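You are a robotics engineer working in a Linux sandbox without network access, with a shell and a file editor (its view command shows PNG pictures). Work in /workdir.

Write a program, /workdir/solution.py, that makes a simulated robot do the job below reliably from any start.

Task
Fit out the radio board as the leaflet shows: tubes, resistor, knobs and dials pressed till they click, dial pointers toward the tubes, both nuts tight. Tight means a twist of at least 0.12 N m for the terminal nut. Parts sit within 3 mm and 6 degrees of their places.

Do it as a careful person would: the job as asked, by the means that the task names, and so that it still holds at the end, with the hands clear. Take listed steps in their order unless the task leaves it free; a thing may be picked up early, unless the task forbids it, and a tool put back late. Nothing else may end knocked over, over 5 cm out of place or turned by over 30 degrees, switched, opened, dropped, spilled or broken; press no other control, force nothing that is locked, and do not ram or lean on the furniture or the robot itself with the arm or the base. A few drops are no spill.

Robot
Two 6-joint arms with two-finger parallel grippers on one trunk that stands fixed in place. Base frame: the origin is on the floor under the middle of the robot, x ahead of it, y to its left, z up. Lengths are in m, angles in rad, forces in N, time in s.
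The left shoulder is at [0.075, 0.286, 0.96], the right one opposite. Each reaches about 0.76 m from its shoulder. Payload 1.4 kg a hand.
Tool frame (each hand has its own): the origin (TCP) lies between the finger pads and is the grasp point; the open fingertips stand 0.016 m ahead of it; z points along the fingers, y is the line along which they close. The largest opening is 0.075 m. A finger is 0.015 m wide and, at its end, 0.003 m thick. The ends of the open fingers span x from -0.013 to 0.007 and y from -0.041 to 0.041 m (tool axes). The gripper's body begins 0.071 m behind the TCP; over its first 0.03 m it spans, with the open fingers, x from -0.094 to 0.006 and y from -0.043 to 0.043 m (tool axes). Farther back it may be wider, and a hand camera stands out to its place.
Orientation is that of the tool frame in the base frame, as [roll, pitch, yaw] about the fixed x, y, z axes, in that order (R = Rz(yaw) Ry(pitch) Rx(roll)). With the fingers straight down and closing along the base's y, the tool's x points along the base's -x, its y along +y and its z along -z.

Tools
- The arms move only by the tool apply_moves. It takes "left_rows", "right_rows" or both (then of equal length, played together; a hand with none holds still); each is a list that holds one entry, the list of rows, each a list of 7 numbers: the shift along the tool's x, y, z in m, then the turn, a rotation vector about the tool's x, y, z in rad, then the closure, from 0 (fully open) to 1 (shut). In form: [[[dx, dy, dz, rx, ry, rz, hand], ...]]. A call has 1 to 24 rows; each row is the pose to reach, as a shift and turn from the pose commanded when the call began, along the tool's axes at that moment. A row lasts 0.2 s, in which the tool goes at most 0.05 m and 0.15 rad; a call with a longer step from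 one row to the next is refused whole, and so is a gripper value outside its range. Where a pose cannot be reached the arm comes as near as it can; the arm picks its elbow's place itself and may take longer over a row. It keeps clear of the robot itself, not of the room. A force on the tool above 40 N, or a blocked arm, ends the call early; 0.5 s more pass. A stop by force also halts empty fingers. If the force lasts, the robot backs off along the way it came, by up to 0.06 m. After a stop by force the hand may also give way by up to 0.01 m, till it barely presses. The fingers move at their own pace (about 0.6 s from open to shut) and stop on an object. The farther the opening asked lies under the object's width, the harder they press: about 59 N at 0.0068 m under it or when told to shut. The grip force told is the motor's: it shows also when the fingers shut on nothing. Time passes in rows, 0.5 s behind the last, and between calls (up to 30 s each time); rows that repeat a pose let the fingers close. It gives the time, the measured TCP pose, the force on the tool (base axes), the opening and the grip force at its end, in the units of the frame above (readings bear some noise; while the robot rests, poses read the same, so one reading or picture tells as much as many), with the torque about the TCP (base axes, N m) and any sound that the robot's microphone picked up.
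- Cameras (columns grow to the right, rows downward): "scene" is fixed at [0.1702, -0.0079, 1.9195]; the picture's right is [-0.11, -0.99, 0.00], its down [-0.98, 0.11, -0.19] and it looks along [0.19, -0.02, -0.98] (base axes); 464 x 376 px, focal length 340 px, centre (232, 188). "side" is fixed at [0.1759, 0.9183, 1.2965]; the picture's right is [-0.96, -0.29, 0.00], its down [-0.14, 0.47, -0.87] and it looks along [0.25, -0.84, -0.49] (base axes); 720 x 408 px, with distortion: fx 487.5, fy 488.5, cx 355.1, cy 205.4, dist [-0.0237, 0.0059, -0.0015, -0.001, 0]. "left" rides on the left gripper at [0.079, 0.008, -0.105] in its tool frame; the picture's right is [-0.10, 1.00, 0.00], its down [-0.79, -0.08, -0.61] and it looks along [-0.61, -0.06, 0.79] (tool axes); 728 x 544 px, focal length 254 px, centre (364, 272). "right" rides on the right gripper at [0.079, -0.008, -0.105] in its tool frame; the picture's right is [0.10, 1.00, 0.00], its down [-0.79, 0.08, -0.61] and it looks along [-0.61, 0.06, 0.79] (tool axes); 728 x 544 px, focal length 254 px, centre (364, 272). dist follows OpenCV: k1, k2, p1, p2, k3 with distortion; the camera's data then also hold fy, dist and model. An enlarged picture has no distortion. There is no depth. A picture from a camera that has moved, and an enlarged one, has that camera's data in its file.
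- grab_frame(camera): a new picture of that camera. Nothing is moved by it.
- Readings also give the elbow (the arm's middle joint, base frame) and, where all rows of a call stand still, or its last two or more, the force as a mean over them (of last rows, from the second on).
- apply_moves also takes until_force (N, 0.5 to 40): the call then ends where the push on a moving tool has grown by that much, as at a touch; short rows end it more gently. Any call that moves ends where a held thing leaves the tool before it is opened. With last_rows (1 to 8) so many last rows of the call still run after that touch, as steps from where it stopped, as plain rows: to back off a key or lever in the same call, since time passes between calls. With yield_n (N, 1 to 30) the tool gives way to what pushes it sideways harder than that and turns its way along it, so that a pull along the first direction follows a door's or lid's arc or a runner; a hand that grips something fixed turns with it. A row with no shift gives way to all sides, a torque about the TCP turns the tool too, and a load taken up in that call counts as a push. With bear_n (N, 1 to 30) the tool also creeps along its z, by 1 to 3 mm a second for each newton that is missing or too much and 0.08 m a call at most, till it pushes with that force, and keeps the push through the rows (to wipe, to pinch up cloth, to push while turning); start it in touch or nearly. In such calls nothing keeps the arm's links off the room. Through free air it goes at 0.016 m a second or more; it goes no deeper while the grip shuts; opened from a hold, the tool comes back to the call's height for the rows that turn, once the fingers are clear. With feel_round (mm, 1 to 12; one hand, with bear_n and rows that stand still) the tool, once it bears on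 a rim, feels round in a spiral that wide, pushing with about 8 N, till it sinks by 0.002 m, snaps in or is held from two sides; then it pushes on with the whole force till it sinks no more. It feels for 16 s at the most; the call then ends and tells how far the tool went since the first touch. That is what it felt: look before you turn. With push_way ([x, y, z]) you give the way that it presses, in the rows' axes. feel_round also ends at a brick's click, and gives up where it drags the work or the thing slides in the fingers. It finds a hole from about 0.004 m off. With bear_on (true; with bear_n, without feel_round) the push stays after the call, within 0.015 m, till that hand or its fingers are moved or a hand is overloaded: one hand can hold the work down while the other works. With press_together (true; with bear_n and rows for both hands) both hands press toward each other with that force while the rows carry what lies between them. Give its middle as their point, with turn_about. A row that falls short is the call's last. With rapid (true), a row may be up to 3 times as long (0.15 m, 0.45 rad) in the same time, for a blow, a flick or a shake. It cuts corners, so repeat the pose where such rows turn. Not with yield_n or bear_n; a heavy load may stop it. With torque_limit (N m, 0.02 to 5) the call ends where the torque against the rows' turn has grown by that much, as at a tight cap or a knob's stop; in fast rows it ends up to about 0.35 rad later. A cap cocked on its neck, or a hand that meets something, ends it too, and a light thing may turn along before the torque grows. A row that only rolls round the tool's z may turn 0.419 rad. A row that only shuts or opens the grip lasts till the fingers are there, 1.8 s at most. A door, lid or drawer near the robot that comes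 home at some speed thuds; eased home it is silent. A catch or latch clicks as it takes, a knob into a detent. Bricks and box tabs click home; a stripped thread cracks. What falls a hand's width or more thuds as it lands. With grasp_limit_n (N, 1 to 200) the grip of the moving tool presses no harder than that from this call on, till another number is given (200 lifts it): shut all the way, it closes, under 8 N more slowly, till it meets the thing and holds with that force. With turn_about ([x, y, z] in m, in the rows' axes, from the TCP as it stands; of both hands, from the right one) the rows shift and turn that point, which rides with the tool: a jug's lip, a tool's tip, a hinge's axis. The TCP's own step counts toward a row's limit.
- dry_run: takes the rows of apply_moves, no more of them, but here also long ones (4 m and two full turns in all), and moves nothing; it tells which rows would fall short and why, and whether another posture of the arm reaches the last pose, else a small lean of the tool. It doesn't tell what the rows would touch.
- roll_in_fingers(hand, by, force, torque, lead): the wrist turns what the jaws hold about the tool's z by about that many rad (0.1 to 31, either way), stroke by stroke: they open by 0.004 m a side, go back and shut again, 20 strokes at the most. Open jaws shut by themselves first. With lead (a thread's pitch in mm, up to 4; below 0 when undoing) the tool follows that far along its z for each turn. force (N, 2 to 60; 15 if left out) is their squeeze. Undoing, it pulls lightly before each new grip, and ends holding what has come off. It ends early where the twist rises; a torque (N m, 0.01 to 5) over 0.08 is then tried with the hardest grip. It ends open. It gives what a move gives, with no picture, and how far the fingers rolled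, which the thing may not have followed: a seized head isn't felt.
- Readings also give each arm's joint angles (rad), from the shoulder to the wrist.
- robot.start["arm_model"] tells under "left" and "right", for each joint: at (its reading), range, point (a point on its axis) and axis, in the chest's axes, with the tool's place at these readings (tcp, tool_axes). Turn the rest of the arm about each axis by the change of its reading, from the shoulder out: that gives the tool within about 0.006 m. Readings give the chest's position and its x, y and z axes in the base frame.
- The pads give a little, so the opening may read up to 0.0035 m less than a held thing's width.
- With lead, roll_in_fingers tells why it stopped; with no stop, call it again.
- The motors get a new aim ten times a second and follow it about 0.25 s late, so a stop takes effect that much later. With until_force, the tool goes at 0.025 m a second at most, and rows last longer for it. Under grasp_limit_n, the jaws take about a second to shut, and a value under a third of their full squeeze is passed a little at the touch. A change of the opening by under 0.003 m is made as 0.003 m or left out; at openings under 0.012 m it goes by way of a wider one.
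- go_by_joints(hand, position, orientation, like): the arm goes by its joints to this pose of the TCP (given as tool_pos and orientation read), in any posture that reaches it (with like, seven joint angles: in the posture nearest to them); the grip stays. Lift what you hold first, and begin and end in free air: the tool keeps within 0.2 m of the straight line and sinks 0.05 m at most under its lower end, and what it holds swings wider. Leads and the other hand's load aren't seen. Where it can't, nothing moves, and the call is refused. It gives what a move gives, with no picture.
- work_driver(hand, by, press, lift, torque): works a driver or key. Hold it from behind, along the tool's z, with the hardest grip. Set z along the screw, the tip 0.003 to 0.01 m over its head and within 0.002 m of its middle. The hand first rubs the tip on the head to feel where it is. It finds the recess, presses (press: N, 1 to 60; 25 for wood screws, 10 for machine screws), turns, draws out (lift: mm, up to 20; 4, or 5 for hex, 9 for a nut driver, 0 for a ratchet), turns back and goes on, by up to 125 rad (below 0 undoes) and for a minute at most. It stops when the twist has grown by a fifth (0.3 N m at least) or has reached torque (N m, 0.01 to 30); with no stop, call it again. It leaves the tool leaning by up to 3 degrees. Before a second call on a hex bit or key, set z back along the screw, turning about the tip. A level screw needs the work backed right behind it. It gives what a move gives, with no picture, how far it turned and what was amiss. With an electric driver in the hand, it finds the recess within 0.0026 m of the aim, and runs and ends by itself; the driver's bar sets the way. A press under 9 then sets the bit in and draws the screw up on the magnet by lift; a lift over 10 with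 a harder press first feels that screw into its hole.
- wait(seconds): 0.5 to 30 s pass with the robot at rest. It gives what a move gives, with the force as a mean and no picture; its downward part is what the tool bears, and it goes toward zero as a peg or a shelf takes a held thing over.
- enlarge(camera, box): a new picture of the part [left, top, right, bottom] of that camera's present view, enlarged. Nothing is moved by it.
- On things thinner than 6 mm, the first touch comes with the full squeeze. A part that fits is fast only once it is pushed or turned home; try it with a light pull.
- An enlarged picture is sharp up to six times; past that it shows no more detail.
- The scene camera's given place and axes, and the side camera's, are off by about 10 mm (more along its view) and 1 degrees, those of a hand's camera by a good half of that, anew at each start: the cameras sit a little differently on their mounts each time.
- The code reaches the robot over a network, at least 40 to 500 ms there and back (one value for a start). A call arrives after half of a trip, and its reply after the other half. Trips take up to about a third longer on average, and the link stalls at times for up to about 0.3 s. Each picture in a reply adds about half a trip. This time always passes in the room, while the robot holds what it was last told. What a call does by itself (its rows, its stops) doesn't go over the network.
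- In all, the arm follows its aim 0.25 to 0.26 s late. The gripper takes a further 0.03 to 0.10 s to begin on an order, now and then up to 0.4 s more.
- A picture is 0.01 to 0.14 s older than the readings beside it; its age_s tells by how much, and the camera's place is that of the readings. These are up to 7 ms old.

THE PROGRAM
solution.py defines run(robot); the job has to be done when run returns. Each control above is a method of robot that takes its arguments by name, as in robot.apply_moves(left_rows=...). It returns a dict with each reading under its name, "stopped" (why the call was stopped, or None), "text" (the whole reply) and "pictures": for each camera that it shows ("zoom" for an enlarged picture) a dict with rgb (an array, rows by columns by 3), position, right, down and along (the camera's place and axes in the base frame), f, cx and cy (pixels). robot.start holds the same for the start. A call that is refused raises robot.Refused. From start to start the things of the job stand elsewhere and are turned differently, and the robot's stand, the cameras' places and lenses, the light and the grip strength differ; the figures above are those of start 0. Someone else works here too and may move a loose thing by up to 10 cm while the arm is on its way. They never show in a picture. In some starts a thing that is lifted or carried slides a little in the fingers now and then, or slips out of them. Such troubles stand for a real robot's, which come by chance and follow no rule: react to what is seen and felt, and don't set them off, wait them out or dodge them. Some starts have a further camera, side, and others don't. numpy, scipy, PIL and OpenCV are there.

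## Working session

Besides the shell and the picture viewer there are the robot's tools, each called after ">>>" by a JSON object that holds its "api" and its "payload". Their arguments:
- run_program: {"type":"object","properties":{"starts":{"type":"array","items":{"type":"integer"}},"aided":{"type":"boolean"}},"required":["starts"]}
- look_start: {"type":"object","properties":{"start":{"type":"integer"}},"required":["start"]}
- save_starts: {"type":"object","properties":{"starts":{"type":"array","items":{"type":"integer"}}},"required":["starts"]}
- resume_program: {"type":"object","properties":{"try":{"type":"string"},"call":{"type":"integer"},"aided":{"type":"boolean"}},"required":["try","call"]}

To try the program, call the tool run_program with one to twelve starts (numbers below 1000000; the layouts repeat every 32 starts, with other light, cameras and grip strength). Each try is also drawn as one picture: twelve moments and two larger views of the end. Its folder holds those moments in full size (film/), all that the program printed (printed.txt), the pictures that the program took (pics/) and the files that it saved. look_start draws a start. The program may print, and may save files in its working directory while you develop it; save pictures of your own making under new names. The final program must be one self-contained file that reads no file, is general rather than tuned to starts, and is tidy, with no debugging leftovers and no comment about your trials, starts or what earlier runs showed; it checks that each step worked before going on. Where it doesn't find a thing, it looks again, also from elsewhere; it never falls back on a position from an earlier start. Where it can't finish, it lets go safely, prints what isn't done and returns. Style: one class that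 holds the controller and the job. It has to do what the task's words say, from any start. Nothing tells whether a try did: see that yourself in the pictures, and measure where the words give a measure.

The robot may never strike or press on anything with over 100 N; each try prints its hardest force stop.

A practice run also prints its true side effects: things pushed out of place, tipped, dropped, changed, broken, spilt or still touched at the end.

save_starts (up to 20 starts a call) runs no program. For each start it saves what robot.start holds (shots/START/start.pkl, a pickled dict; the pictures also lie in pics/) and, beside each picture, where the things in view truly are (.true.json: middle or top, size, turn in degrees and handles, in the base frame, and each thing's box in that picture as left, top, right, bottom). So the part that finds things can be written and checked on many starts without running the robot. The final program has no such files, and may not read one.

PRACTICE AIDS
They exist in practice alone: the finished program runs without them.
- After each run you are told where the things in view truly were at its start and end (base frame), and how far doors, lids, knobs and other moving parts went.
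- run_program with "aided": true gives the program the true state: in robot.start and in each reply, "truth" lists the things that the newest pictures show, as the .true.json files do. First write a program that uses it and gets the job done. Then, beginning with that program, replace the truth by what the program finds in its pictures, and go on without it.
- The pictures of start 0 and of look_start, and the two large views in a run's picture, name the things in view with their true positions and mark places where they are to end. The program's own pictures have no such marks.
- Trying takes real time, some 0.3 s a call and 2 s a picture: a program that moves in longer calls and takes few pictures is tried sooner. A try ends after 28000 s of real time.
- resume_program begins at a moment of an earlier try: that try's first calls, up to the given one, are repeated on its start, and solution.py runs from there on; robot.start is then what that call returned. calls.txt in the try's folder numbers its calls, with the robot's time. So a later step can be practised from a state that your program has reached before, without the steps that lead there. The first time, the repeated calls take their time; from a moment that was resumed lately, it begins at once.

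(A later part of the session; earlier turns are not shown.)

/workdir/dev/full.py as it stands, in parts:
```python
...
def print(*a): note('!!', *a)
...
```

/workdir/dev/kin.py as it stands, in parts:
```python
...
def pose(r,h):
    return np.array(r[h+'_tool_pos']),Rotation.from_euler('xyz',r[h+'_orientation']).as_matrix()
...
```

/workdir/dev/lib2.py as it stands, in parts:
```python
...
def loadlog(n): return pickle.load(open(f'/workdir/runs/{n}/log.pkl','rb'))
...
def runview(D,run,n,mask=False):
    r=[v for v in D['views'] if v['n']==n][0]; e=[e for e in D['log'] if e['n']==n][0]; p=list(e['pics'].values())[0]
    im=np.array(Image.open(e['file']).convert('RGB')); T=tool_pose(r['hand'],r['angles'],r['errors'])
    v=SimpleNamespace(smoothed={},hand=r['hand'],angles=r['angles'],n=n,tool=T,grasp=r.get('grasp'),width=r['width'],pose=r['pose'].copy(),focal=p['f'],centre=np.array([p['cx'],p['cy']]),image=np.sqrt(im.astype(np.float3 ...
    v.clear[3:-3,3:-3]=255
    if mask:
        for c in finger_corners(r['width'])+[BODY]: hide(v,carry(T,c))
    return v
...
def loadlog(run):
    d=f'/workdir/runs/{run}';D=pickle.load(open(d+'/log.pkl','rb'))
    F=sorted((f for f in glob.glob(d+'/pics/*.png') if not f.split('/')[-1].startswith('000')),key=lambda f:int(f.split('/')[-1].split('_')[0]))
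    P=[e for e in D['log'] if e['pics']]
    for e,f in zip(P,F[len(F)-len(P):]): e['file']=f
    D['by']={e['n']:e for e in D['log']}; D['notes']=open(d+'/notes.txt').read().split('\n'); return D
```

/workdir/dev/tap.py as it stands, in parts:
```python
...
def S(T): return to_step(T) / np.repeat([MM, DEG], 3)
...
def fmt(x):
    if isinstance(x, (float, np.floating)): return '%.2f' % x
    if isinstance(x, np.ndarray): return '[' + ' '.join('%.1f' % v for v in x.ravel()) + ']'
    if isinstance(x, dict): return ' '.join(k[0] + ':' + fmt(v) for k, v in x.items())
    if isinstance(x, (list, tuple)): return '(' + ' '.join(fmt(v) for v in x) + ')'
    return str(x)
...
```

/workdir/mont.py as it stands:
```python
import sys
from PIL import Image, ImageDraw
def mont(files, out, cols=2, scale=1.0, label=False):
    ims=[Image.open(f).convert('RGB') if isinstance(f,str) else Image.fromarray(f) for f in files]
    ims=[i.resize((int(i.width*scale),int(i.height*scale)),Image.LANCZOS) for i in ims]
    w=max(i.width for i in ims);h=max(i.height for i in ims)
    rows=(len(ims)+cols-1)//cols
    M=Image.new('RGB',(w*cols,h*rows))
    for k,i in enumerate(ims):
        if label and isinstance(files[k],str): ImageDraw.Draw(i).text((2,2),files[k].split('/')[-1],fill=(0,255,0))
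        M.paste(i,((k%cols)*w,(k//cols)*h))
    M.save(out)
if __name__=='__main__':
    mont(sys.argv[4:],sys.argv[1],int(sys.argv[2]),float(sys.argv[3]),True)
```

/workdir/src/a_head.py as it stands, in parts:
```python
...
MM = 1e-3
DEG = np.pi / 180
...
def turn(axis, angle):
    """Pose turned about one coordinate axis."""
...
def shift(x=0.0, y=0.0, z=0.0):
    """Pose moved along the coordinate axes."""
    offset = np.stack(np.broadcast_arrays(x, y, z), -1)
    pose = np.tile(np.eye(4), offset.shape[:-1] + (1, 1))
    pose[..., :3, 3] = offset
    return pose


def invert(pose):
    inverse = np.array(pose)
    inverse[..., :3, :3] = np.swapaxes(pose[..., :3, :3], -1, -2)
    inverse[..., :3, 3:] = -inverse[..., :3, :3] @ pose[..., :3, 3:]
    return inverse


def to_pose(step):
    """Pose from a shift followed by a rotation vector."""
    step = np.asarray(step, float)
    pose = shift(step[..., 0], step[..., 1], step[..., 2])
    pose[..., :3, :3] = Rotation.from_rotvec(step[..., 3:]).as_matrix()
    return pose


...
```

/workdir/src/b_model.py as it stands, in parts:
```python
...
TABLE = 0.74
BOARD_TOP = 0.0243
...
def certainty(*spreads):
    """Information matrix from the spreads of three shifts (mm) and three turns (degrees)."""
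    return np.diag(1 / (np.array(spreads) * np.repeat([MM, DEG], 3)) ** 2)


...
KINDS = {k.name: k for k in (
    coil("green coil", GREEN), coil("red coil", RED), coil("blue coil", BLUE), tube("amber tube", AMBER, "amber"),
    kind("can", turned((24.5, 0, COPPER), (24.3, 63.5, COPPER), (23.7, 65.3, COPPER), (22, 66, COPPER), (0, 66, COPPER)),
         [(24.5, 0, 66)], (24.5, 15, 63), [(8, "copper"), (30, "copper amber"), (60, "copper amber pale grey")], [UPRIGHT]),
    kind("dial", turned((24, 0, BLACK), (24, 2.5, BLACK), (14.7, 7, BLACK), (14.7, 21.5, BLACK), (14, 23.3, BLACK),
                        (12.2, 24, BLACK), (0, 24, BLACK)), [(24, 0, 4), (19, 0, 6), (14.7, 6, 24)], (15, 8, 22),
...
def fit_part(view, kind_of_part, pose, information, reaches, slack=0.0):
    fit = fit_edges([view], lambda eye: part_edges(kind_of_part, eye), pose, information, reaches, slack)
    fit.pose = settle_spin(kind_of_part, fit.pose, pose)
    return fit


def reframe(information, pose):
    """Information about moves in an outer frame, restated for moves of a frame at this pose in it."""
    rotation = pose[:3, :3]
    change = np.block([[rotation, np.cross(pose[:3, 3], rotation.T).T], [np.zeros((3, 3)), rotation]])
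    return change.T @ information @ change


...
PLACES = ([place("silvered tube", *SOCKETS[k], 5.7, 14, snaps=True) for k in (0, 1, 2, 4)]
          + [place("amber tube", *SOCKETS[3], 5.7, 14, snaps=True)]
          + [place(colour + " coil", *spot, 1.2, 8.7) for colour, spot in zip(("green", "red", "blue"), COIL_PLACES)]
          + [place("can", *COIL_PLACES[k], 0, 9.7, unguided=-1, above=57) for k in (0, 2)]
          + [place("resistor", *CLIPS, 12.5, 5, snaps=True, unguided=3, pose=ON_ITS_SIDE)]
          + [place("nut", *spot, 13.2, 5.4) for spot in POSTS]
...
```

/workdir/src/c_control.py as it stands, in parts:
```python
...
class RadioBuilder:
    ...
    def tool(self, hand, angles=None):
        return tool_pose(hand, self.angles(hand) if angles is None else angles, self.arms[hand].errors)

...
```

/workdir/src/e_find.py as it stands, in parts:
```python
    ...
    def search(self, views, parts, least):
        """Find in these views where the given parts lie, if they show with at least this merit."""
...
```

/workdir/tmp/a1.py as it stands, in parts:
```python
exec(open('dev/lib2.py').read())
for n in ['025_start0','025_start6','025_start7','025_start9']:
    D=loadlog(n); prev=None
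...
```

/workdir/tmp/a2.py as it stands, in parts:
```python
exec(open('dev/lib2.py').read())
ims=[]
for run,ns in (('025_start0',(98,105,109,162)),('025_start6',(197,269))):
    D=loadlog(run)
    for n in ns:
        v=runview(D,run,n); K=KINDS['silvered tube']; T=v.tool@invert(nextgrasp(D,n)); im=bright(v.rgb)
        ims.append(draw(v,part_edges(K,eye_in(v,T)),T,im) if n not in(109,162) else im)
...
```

View /workdir/tmp/m.png

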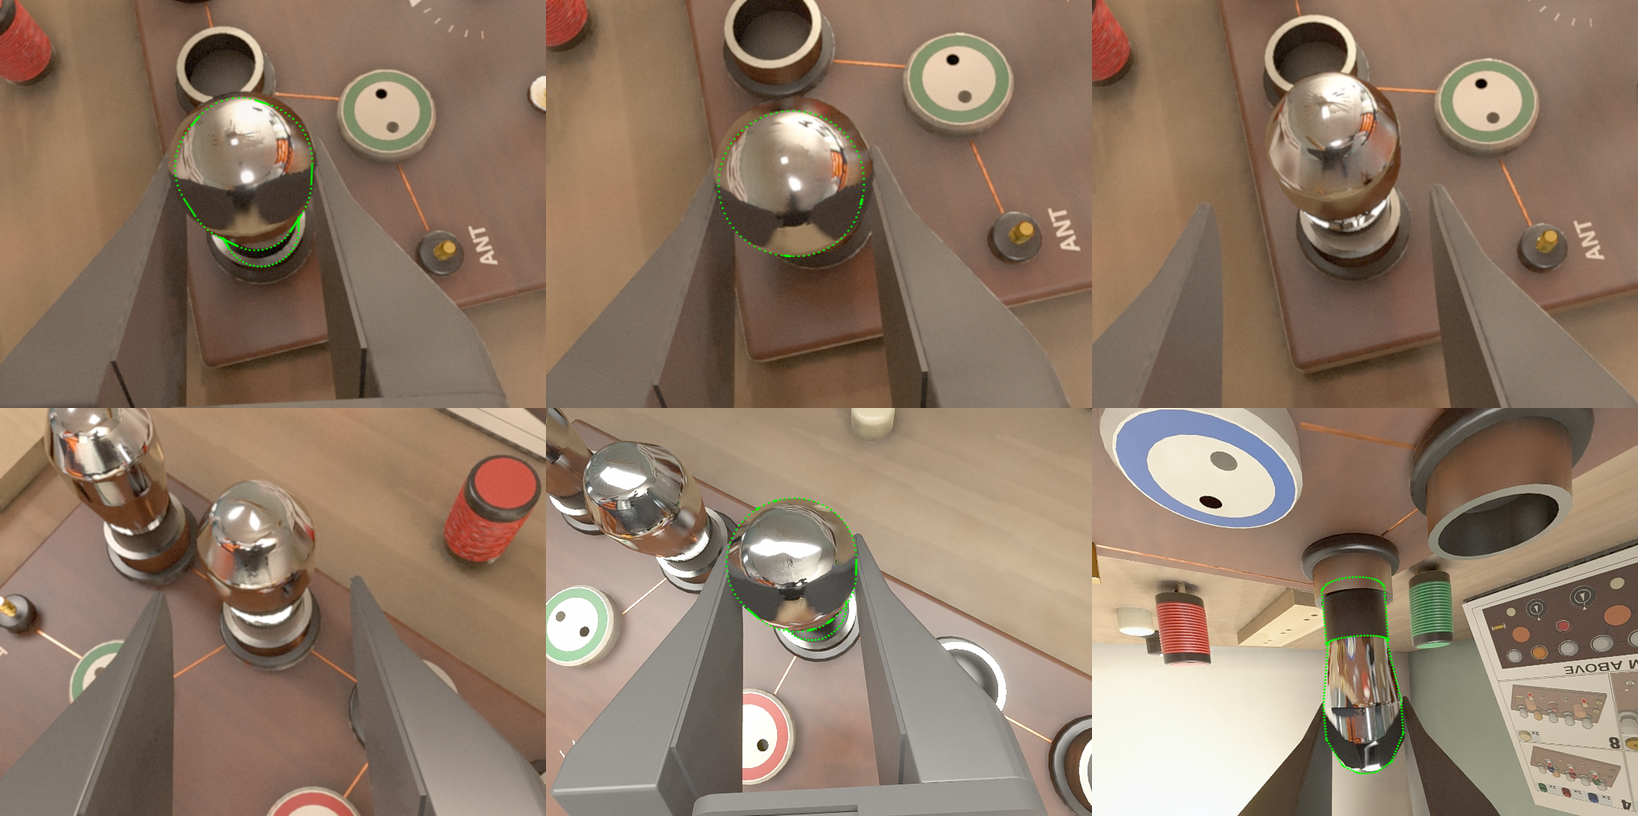

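```bash
cd /workdir; cat > tmp/a3.py <<'E'
exec(open('dev/lib2.py').read())
import re
K=KINDS['silvered tube']
def nums(l): return np.array(re.search(r'\[(.*?)\]',l).group(1).split(),float)
for run,last in (('025_start0',160),('025_start6',270),('025_start7',186),('025_start9',123)):
    D=loadlog(run); x,y,yaw=D['board'][0]; B=shift(x,y,TABLE+BOARD_TOP)@turn(Z,yaw); N=[(int(l.split()[0]),l) for l in D['notes'] if l[:1].isdigit()]; anchor=None
    for n,l in N:
        if n>last: break
        w=l.split()
        if w[1]=='==': seat=PLACES[int(w[2])].seat
        if w[1]=='gripped': anchor=[v for v in D['views'] if v['n']>n][0]['grasp']
        if w[1]=='insert': print(run[-1],l)
        if w[1]=='board': Bs=B@to_pose(nums(l)*np.repeat([MM,DEG],3))
        if w[1] in('align','probe'):
            v=runview(D,run,n); out=[]
            for sl,sw in ((0,1.5),(.3,.6),(.8,.6)):
                f=fit_part(v,K,v.tool@invert(anchor),reframe(certainty(1.5,1.5,1.5,.7,sw,.7),invert(anchor)),(4,2,1,.6),sl*MM)
                out.append(fmt((invert(Bs)@f.pose-seat)[:3,3]*1e3-(0,0,20*(w[1]=='align')))+' %.1f %.2f'%(S(anchor@invert(v.tool)@f.pose)[4] if 0 else S(invert(v.tool)@f.pose@anchor)[4],f.share))
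            print('  ',n,w[1][0],fmt(nums(l)).ljust(17),*[o.ljust(28) for o in out])
E
python tmp/a3.py
```

```text
0 80 insert lean 51 to -99 cam -51 tilt 0
   85 a [-3.2 -2.5 -4.3]  [-3.1 -2.7 -4.2] -1.1 0.72   [-2.2 -3.1 -4.2] -0.1 0.77   [-2.6 -2.6 -3.8] -0.3 0.84  
   87 a [-1.4 -0.1 1.1]   [-1.4 -0.1 1.3] -2.6 0.73    [-1.5 -0.1 2.7] -0.7 0.67    [-1.2 -0.2 2.5] -0.6 0.80   
   89 a [-1.0 -0.0 -3.8]  [3.9 0.2 -0.2] 0.8 0.75      [3.9 0.1 -0.3] 0.7 0.87      [3.6 0.0 -0.0] 0.5 0.92     
   91 a [-1.3 -0.0 -1.5]  [3.1 1.5 2.0] 0.8 0.75       [3.1 1.6 1.9] 0.7 0.86       [2.8 1.5 2.2] 0.5 0.91      
   93 a [-1.2 -0.2 -2.2]  [3.8 0.2 2.5] 0.8 0.74       [3.7 0.1 2.2] 0.7 0.85       [3.4 0.1 2.5] 0.5 0.91      
   95 a [-0.7 0.0 -5.9]   [4.3 0.3 4.2] 0.8 0.73       [4.3 0.4 4.1] 0.7 0.85       [4.0 0.2 4.3] 0.5 0.91      
   98 p [-3.0 -0.6 5.8]   [2.4 -1.4 16.4] 0.7 0.77     [2.3 -1.5 16.4] 0.6 0.86     [-0.8 -0.4 17.5] -0.5 0.79  
0 145 insert lean 57 to 40 cam -57 tilt 0
   149 a [3.0 -4.0 -4.6]   [3.1 -3.9 -4.5] -0.7 0.66    [3.1 -3.8 -4.1] -0.4 0.78    [3.0 -3.7 -3.9] -0.0 0.87   
   151 a [-0.2 0.4 0.2]    [0.1 0.2 1.7] -0.1 0.68      [0.0 0.3 1.5] -0.0 0.81      [0.2 0.3 1.8] 0.1 0.90      
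   154 p [1.0 -1.0 1.6]    [0.9 -1.0 1.9] -0.5 0.64     [0.9 -0.9 2.6] -0.1 0.76     [0.9 -0.8 2.3] 0.1 0.83     
6 102 insert lean 65 to 113 cam 65 tilt 0
   107 a [5.8 1.0 -4.6]    [5.7 1.1 -4.7] 0.9 0.72      [5.3 1.0 -4.6] 0.3 0.83      [5.3 1.2 -4.6] 0.1 0.91     
   109 a [-0.6 -1.6 -4.5]  [-0.8 -1.5 -4.5] 0.6 0.73    [-1.1 -1.6 -4.5] 0.2 0.83    [-1.1 -1.4 -4.5] 0.1 0.89   
   111 a [-0.2 1.7 3.6]    [-1.5 1.4 3.7] 0.1 0.70      [-0.9 1.6 3.6] 0.2 0.83      [-0.9 1.8 3.5] 0.1 0.93     
   113 a [-0.6 0.1 0.9]    [-1.2 -0.1 1.0] 0.4 0.71     [-1.1 0.0 0.9] 0.2 0.82      [-1.1 0.3 0.9] 0.1 0.90     
   116 p [-0.2 -0.1 2.0]   [-0.3 -0.1 2.1] 0.7 0.61     [-1.0 -0.3 2.1] 0.1 0.69     [-1.2 0.0 2.2] -0.0 0.75    
6 139 insert lean 59 to 25 cam 59 tilt 0
   144 a [0.5 -3.8 -3.9]   [0.6 -3.9 -3.9] -0.8 0.71    [1.0 -4.8 -4.0] -0.1 0.85    [0.9 -4.6 -4.1] 0.0 0.93    
   146 a [0.2 0.6 -0.0]    [0.3 0.5 -0.0] -1.1 0.75     [0.6 -0.2 -0.1] -0.3 0.85    [0.5 -0.0 -0.2] -0.1 0.90   
   149 p [-0.4 0.1 5.9]    [-0.3 -0.3 5.9] -1.2 0.67    [-0.0 -1.0 5.8] -0.2 0.75    [-0.2 -0.6 5.7] -0.1 0.82   
6 170 insert lean 49 to 32 cam -49 tilt 0
   175 a [2.3 -4.2 -4.8]   [2.3 -4.2 -4.9] -0.2 0.76    [2.4 -4.1 -4.9] -0.1 0.86    [2.1 -4.3 -4.8] -0.1 0.93   
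   177 a [1.0 -0.6 -1.4]   [1.0 -0.6 -1.3] -1.6 0.80    [-0.9 0.5 -1.1] 0.3 0.85     [0.3 -0.2 -1.1] -0.6 0.87   
   179 a [1.2 -0.8 -0.0]   [-2.0 0.8 0.5] 0.4 0.75      [-1.9 0.7 0.2] 0.2 0.86      [-2.0 0.5 0.2] 0.1 0.92     
   181 a [1.2 -0.7 -0.6]   [-2.4 2.4 -0.4] 0.4 0.75     [-2.5 2.3 -0.7] 0.2 0.86     [-2.5 2.2 -0.8] 0.1 0.93    
   183 a [1.3 -0.9 1.2]    [-2.8 1.9 1.5] 0.2 0.76      [-2.8 1.9 1.4] 0.2 0.87      [-2.8 1.8 1.3] 0.1 0.93     
   185 a [0.1 -0.9 -1.2]   [-4.2 1.7 -0.6] 0.2 0.75     [-4.2 1.7 -0.9] 0.2 0.86     [-4.3 1.7 -1.0] 0.1 0.93    
   188 p [0.8 -0.5 13.9]   [-3.0 2.8 14.8] 0.4 0.77     [-3.0 2.8 14.5] 0.2 0.86     [-3.1 2.6 14.4] 0.1 0.93    
   191 a [-0.1 -1.0 -0.1]  [-4.6 1.9 0.4] 0.3 0.75      [-4.6 1.9 0.2] 0.2 0.85      [-4.5 1.8 0.1] 0.1 0.92     
   193 a [-0.0 2.3 0.3]    [-3.9 3.7 1.0] 0.4 0.77      [-4.0 3.6 0.8] 0.3 0.88      [-3.9 3.6 0.6] 0.2 0.93     
   195 a [1.8 -0.9 -0.1]   [-2.7 2.6 1.1] 0.4 0.74      [-2.9 2.4 0.8] 0.2 0.86      [-2.9 2.3 0.7] 0.1 0.92     
   197 a [0.1 -1.0 0.5]    [-4.1 2.5 1.2] 0.4 0.73      [-4.1 2.5 0.9] 0.2 0.86      [-4.1 2.4 0.8] 0.1 0.93     
   199 a [-4.5 3.9 -3.2]   [-6.0 2.4 -3.0] 0.3 0.73     [-6.1 2.4 -3.2] 0.2 0.85     [-6.0 2.4 -3.3] 0.2 0.92    
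   201 a [-0.0 2.0 2.1]    [-0.9 1.5 2.2] 0.4 0.75      [-0.9 1.5 2.0] 0.3 0.87      [-0.9 1.2 1.9] 0.1 0.93     
   204 p [-2.1 1.8 14.7]   [-2.6 1.1 14.7] 0.4 0.76     [-2.6 1.1 14.5] 0.3 0.86     [-2.5 1.0 14.4] 0.2 0.92    
   207 a [-3.1 3.4 3.3]    [-2.7 1.9 3.4] 0.2 0.75      [-2.7 2.0 3.2] 0.2 0.86      [-2.8 2.0 3.1] 0.2 0.93     
   209 a [-0.0 -1.3 -1.1]  [0.3 -2.7 -0.9] 0.3 0.77     [0.3 -2.7 -1.2] 0.2 0.89     [0.4 -2.9 -1.2] -0.0 0.93   
   211 a [0.2 -0.1 -1.1]   [0.9 -1.0 -1.2] 0.2 0.78     [0.7 -1.3 -1.2] 0.1 0.88     [0.6 -1.5 -1.2] 0.1 0.94    
   214 p [0.3 0.0 2.9]     [0.1 -0.3 2.9] 0.4 0.82      [0.1 -0.5 2.7] 0.2 0.90      [0.1 -0.5 2.7] 0.1 0.95     
6 257 insert lean 58 to -50 cam 58 tilt 0
   262 a [-1.1 -2.7 -6.1]  [-1.2 -2.7 -6.2] 0.2 0.66    [-1.0 -2.6 -6.2] 0.1 0.77    [-1.3 -2.9 -6.3] 0.1 0.89   
   264 a [-0.8 -1.3 -0.5]  [-1.0 -1.4 -0.2] -0.5 0.67   [-0.9 -1.3 -0.4] -0.0 0.78   [-1.1 -1.5 -0.5] 0.0 0.89   
   266 a [-0.4 0.1 1.1]    [-0.7 -0.0 1.3] -0.4 0.66    [-0.5 0.2 1.1] -0.0 0.77     [-0.7 -0.0 1.0] 0.0 0.89    
   269 p [1.5 1.0 7.1]     [1.6 1.0 7.2] -0.7 0.60      [1.2 0.7 7.1] -0.1 0.70      [1.1 0.4 7.2] -0.1 0.79     
7 81 insert lean 64 to -76 cam 64 tilt 0
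   86 a [-2.0 -5.6 -4.2]  [-4.8 -5.8 -4.5] 0.3 0.61    [-3.9 -6.0 -4.4] -0.1 0.77   [-3.5 -5.8 -4.4] -0.0 0.86  
   88 a [-0.7 1.1 1.2]    [-1.1 0.9 1.4] -0.9 0.59     [-1.5 0.9 1.3] -0.2 0.73     [-1.5 1.1 1.2] -0.1 0.82    
   90 a [-0.1 1.4 0.6]    [-2.4 0.7 0.6] 0.2 0.60      [-1.4 1.3 0.6] -0.2 0.71     [-1.2 1.5 0.6] -0.0 0.82    
   92 a [-0.3 0.3 0.3]    [-0.9 0.1 0.2] -1.0 0.61     [-1.4 0.0 0.1] -0.2 0.74     [-1.4 0.1 0.0] -0.0 0.84    
   95 p [-0.7 1.5 14.3]   [-0.9 1.5 14.4] -0.6 0.59    [-1.6 1.5 14.2] -0.0 0.73    [-1.3 1.6 14.1] 0.0 0.82    
   98 a [-0.8 1.1 1.0]    [-0.5 0.1 0.9] -1.1 0.60     [-1.2 0.0 0.9] -0.3 0.74     [-1.2 0.1 0.8] -0.0 0.83    
   100 a [0.8 0.1 -0.5]    [-1.4 -1.9 -0.6] 0.7 0.61    [0.4 -1.0 -0.5] -0.2 0.75    [0.4 -0.9 -0.6] -0.0 0.84   
   103 p [3.6 0.1 7.2]     [3.3 0.1 7.4] -1.8 0.56      [1.0 -0.3 7.4] -0.3 0.65     [0.8 -0.3 7.4] -0.1 0.72    
7 147 insert lean 41 to 40 cam -41 tilt 0
   152 a [0.2 -4.5 -4.1]   [0.8 -5.0 -3.8] -0.0 0.65    [0.8 -4.9 -3.9] -0.1 0.73    [0.8 -4.8 -3.7] -0.0 0.79   
   154 a [0.7 -0.4 2.0]    [1.5 -1.2 2.4] -0.5 0.61     [1.2 -0.7 2.5] -0.1 0.70     [1.2 -0.7 2.9] -0.1 0.75    
   157 p [2.4 1.2 3.1]     [3.2 0.7 3.4] -0.3 0.65      [3.1 0.9 3.5] -0.1 0.72      [3.1 1.0 3.9] -0.0 0.76     
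7 175 insert lean 63 to 3 cam 63 tilt 0
   180 a [0.2 -4.7 -3.4]   [0.2 -5.0 -3.4] 0.4 0.66     [0.3 -5.2 -3.9] 0.0 0.80     [0.4 -5.1 -3.8] 0.1 0.91    
   182 a [-0.1 -0.6 -0.7]  [-0.2 -0.5 -0.7] 0.4 0.67    [-0.1 -0.0 -0.8] 0.0 0.79    [0.0 -0.1 -0.9] 0.0 0.89    
   185 p [-0.2 0.5 6.9]    [-0.2 0.6 6.9] -0.2 0.59     [-0.2 0.5 6.8] -0.0 0.72     [-0.1 0.4 6.7] -0.0 0.81    
9 102 insert lean 73 to -37 cam 73 tilt 0
   107 a [-2.0 -3.8 -5.3]  [-2.0 -3.8 -5.3] 0.2 0.72    [-1.9 -3.7 -5.3] 0.0 0.84    [-2.0 -3.7 -5.3] 0.0 0.91   
   109 a [1.1 0.2 0.6]     [1.1 0.2 0.6] -0.1 0.72      [0.9 -0.1 0.5] 0.1 0.86      [0.9 -0.0 0.4] -0.0 0.95    
   111 a [0.3 -0.5 0.6]    [0.3 -0.6 0.6] -0.2 0.73     [0.0 -1.0 0.5] 0.1 0.85      [0.1 -0.8 0.5] -0.0 0.94    
   114 p [-1.3 -1.2 8.0]   [-1.3 -1.3 8.0] 0.4 0.63     [-0.8 -0.8 8.2] -0.0 0.73    [-0.6 -0.5 8.2] -0.1 0.80   
   117 a [-1.0 -1.1 -0.4]  [-0.0 0.1 -0.3] -0.4 0.72    [-0.3 -0.3 -0.4] -0.1 0.84   [-0.4 -0.4 -0.5] -0.1 0.93  
   119 a [-0.4 -0.3 0.3]   [0.5 0.6 0.4] -0.4 0.72      [0.0 0.0 0.2] 0.0 0.86       [0.1 0.1 0.2] -0.0 0.95     
   122 p [-1.2 -1.3 6.8]   [-1.2 -1.4 6.8] 0.4 0.63     [-0.7 -0.7 7.0] -0.1 0.73    [-0.6 -0.6 7.0] -0.1 0.79   
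```

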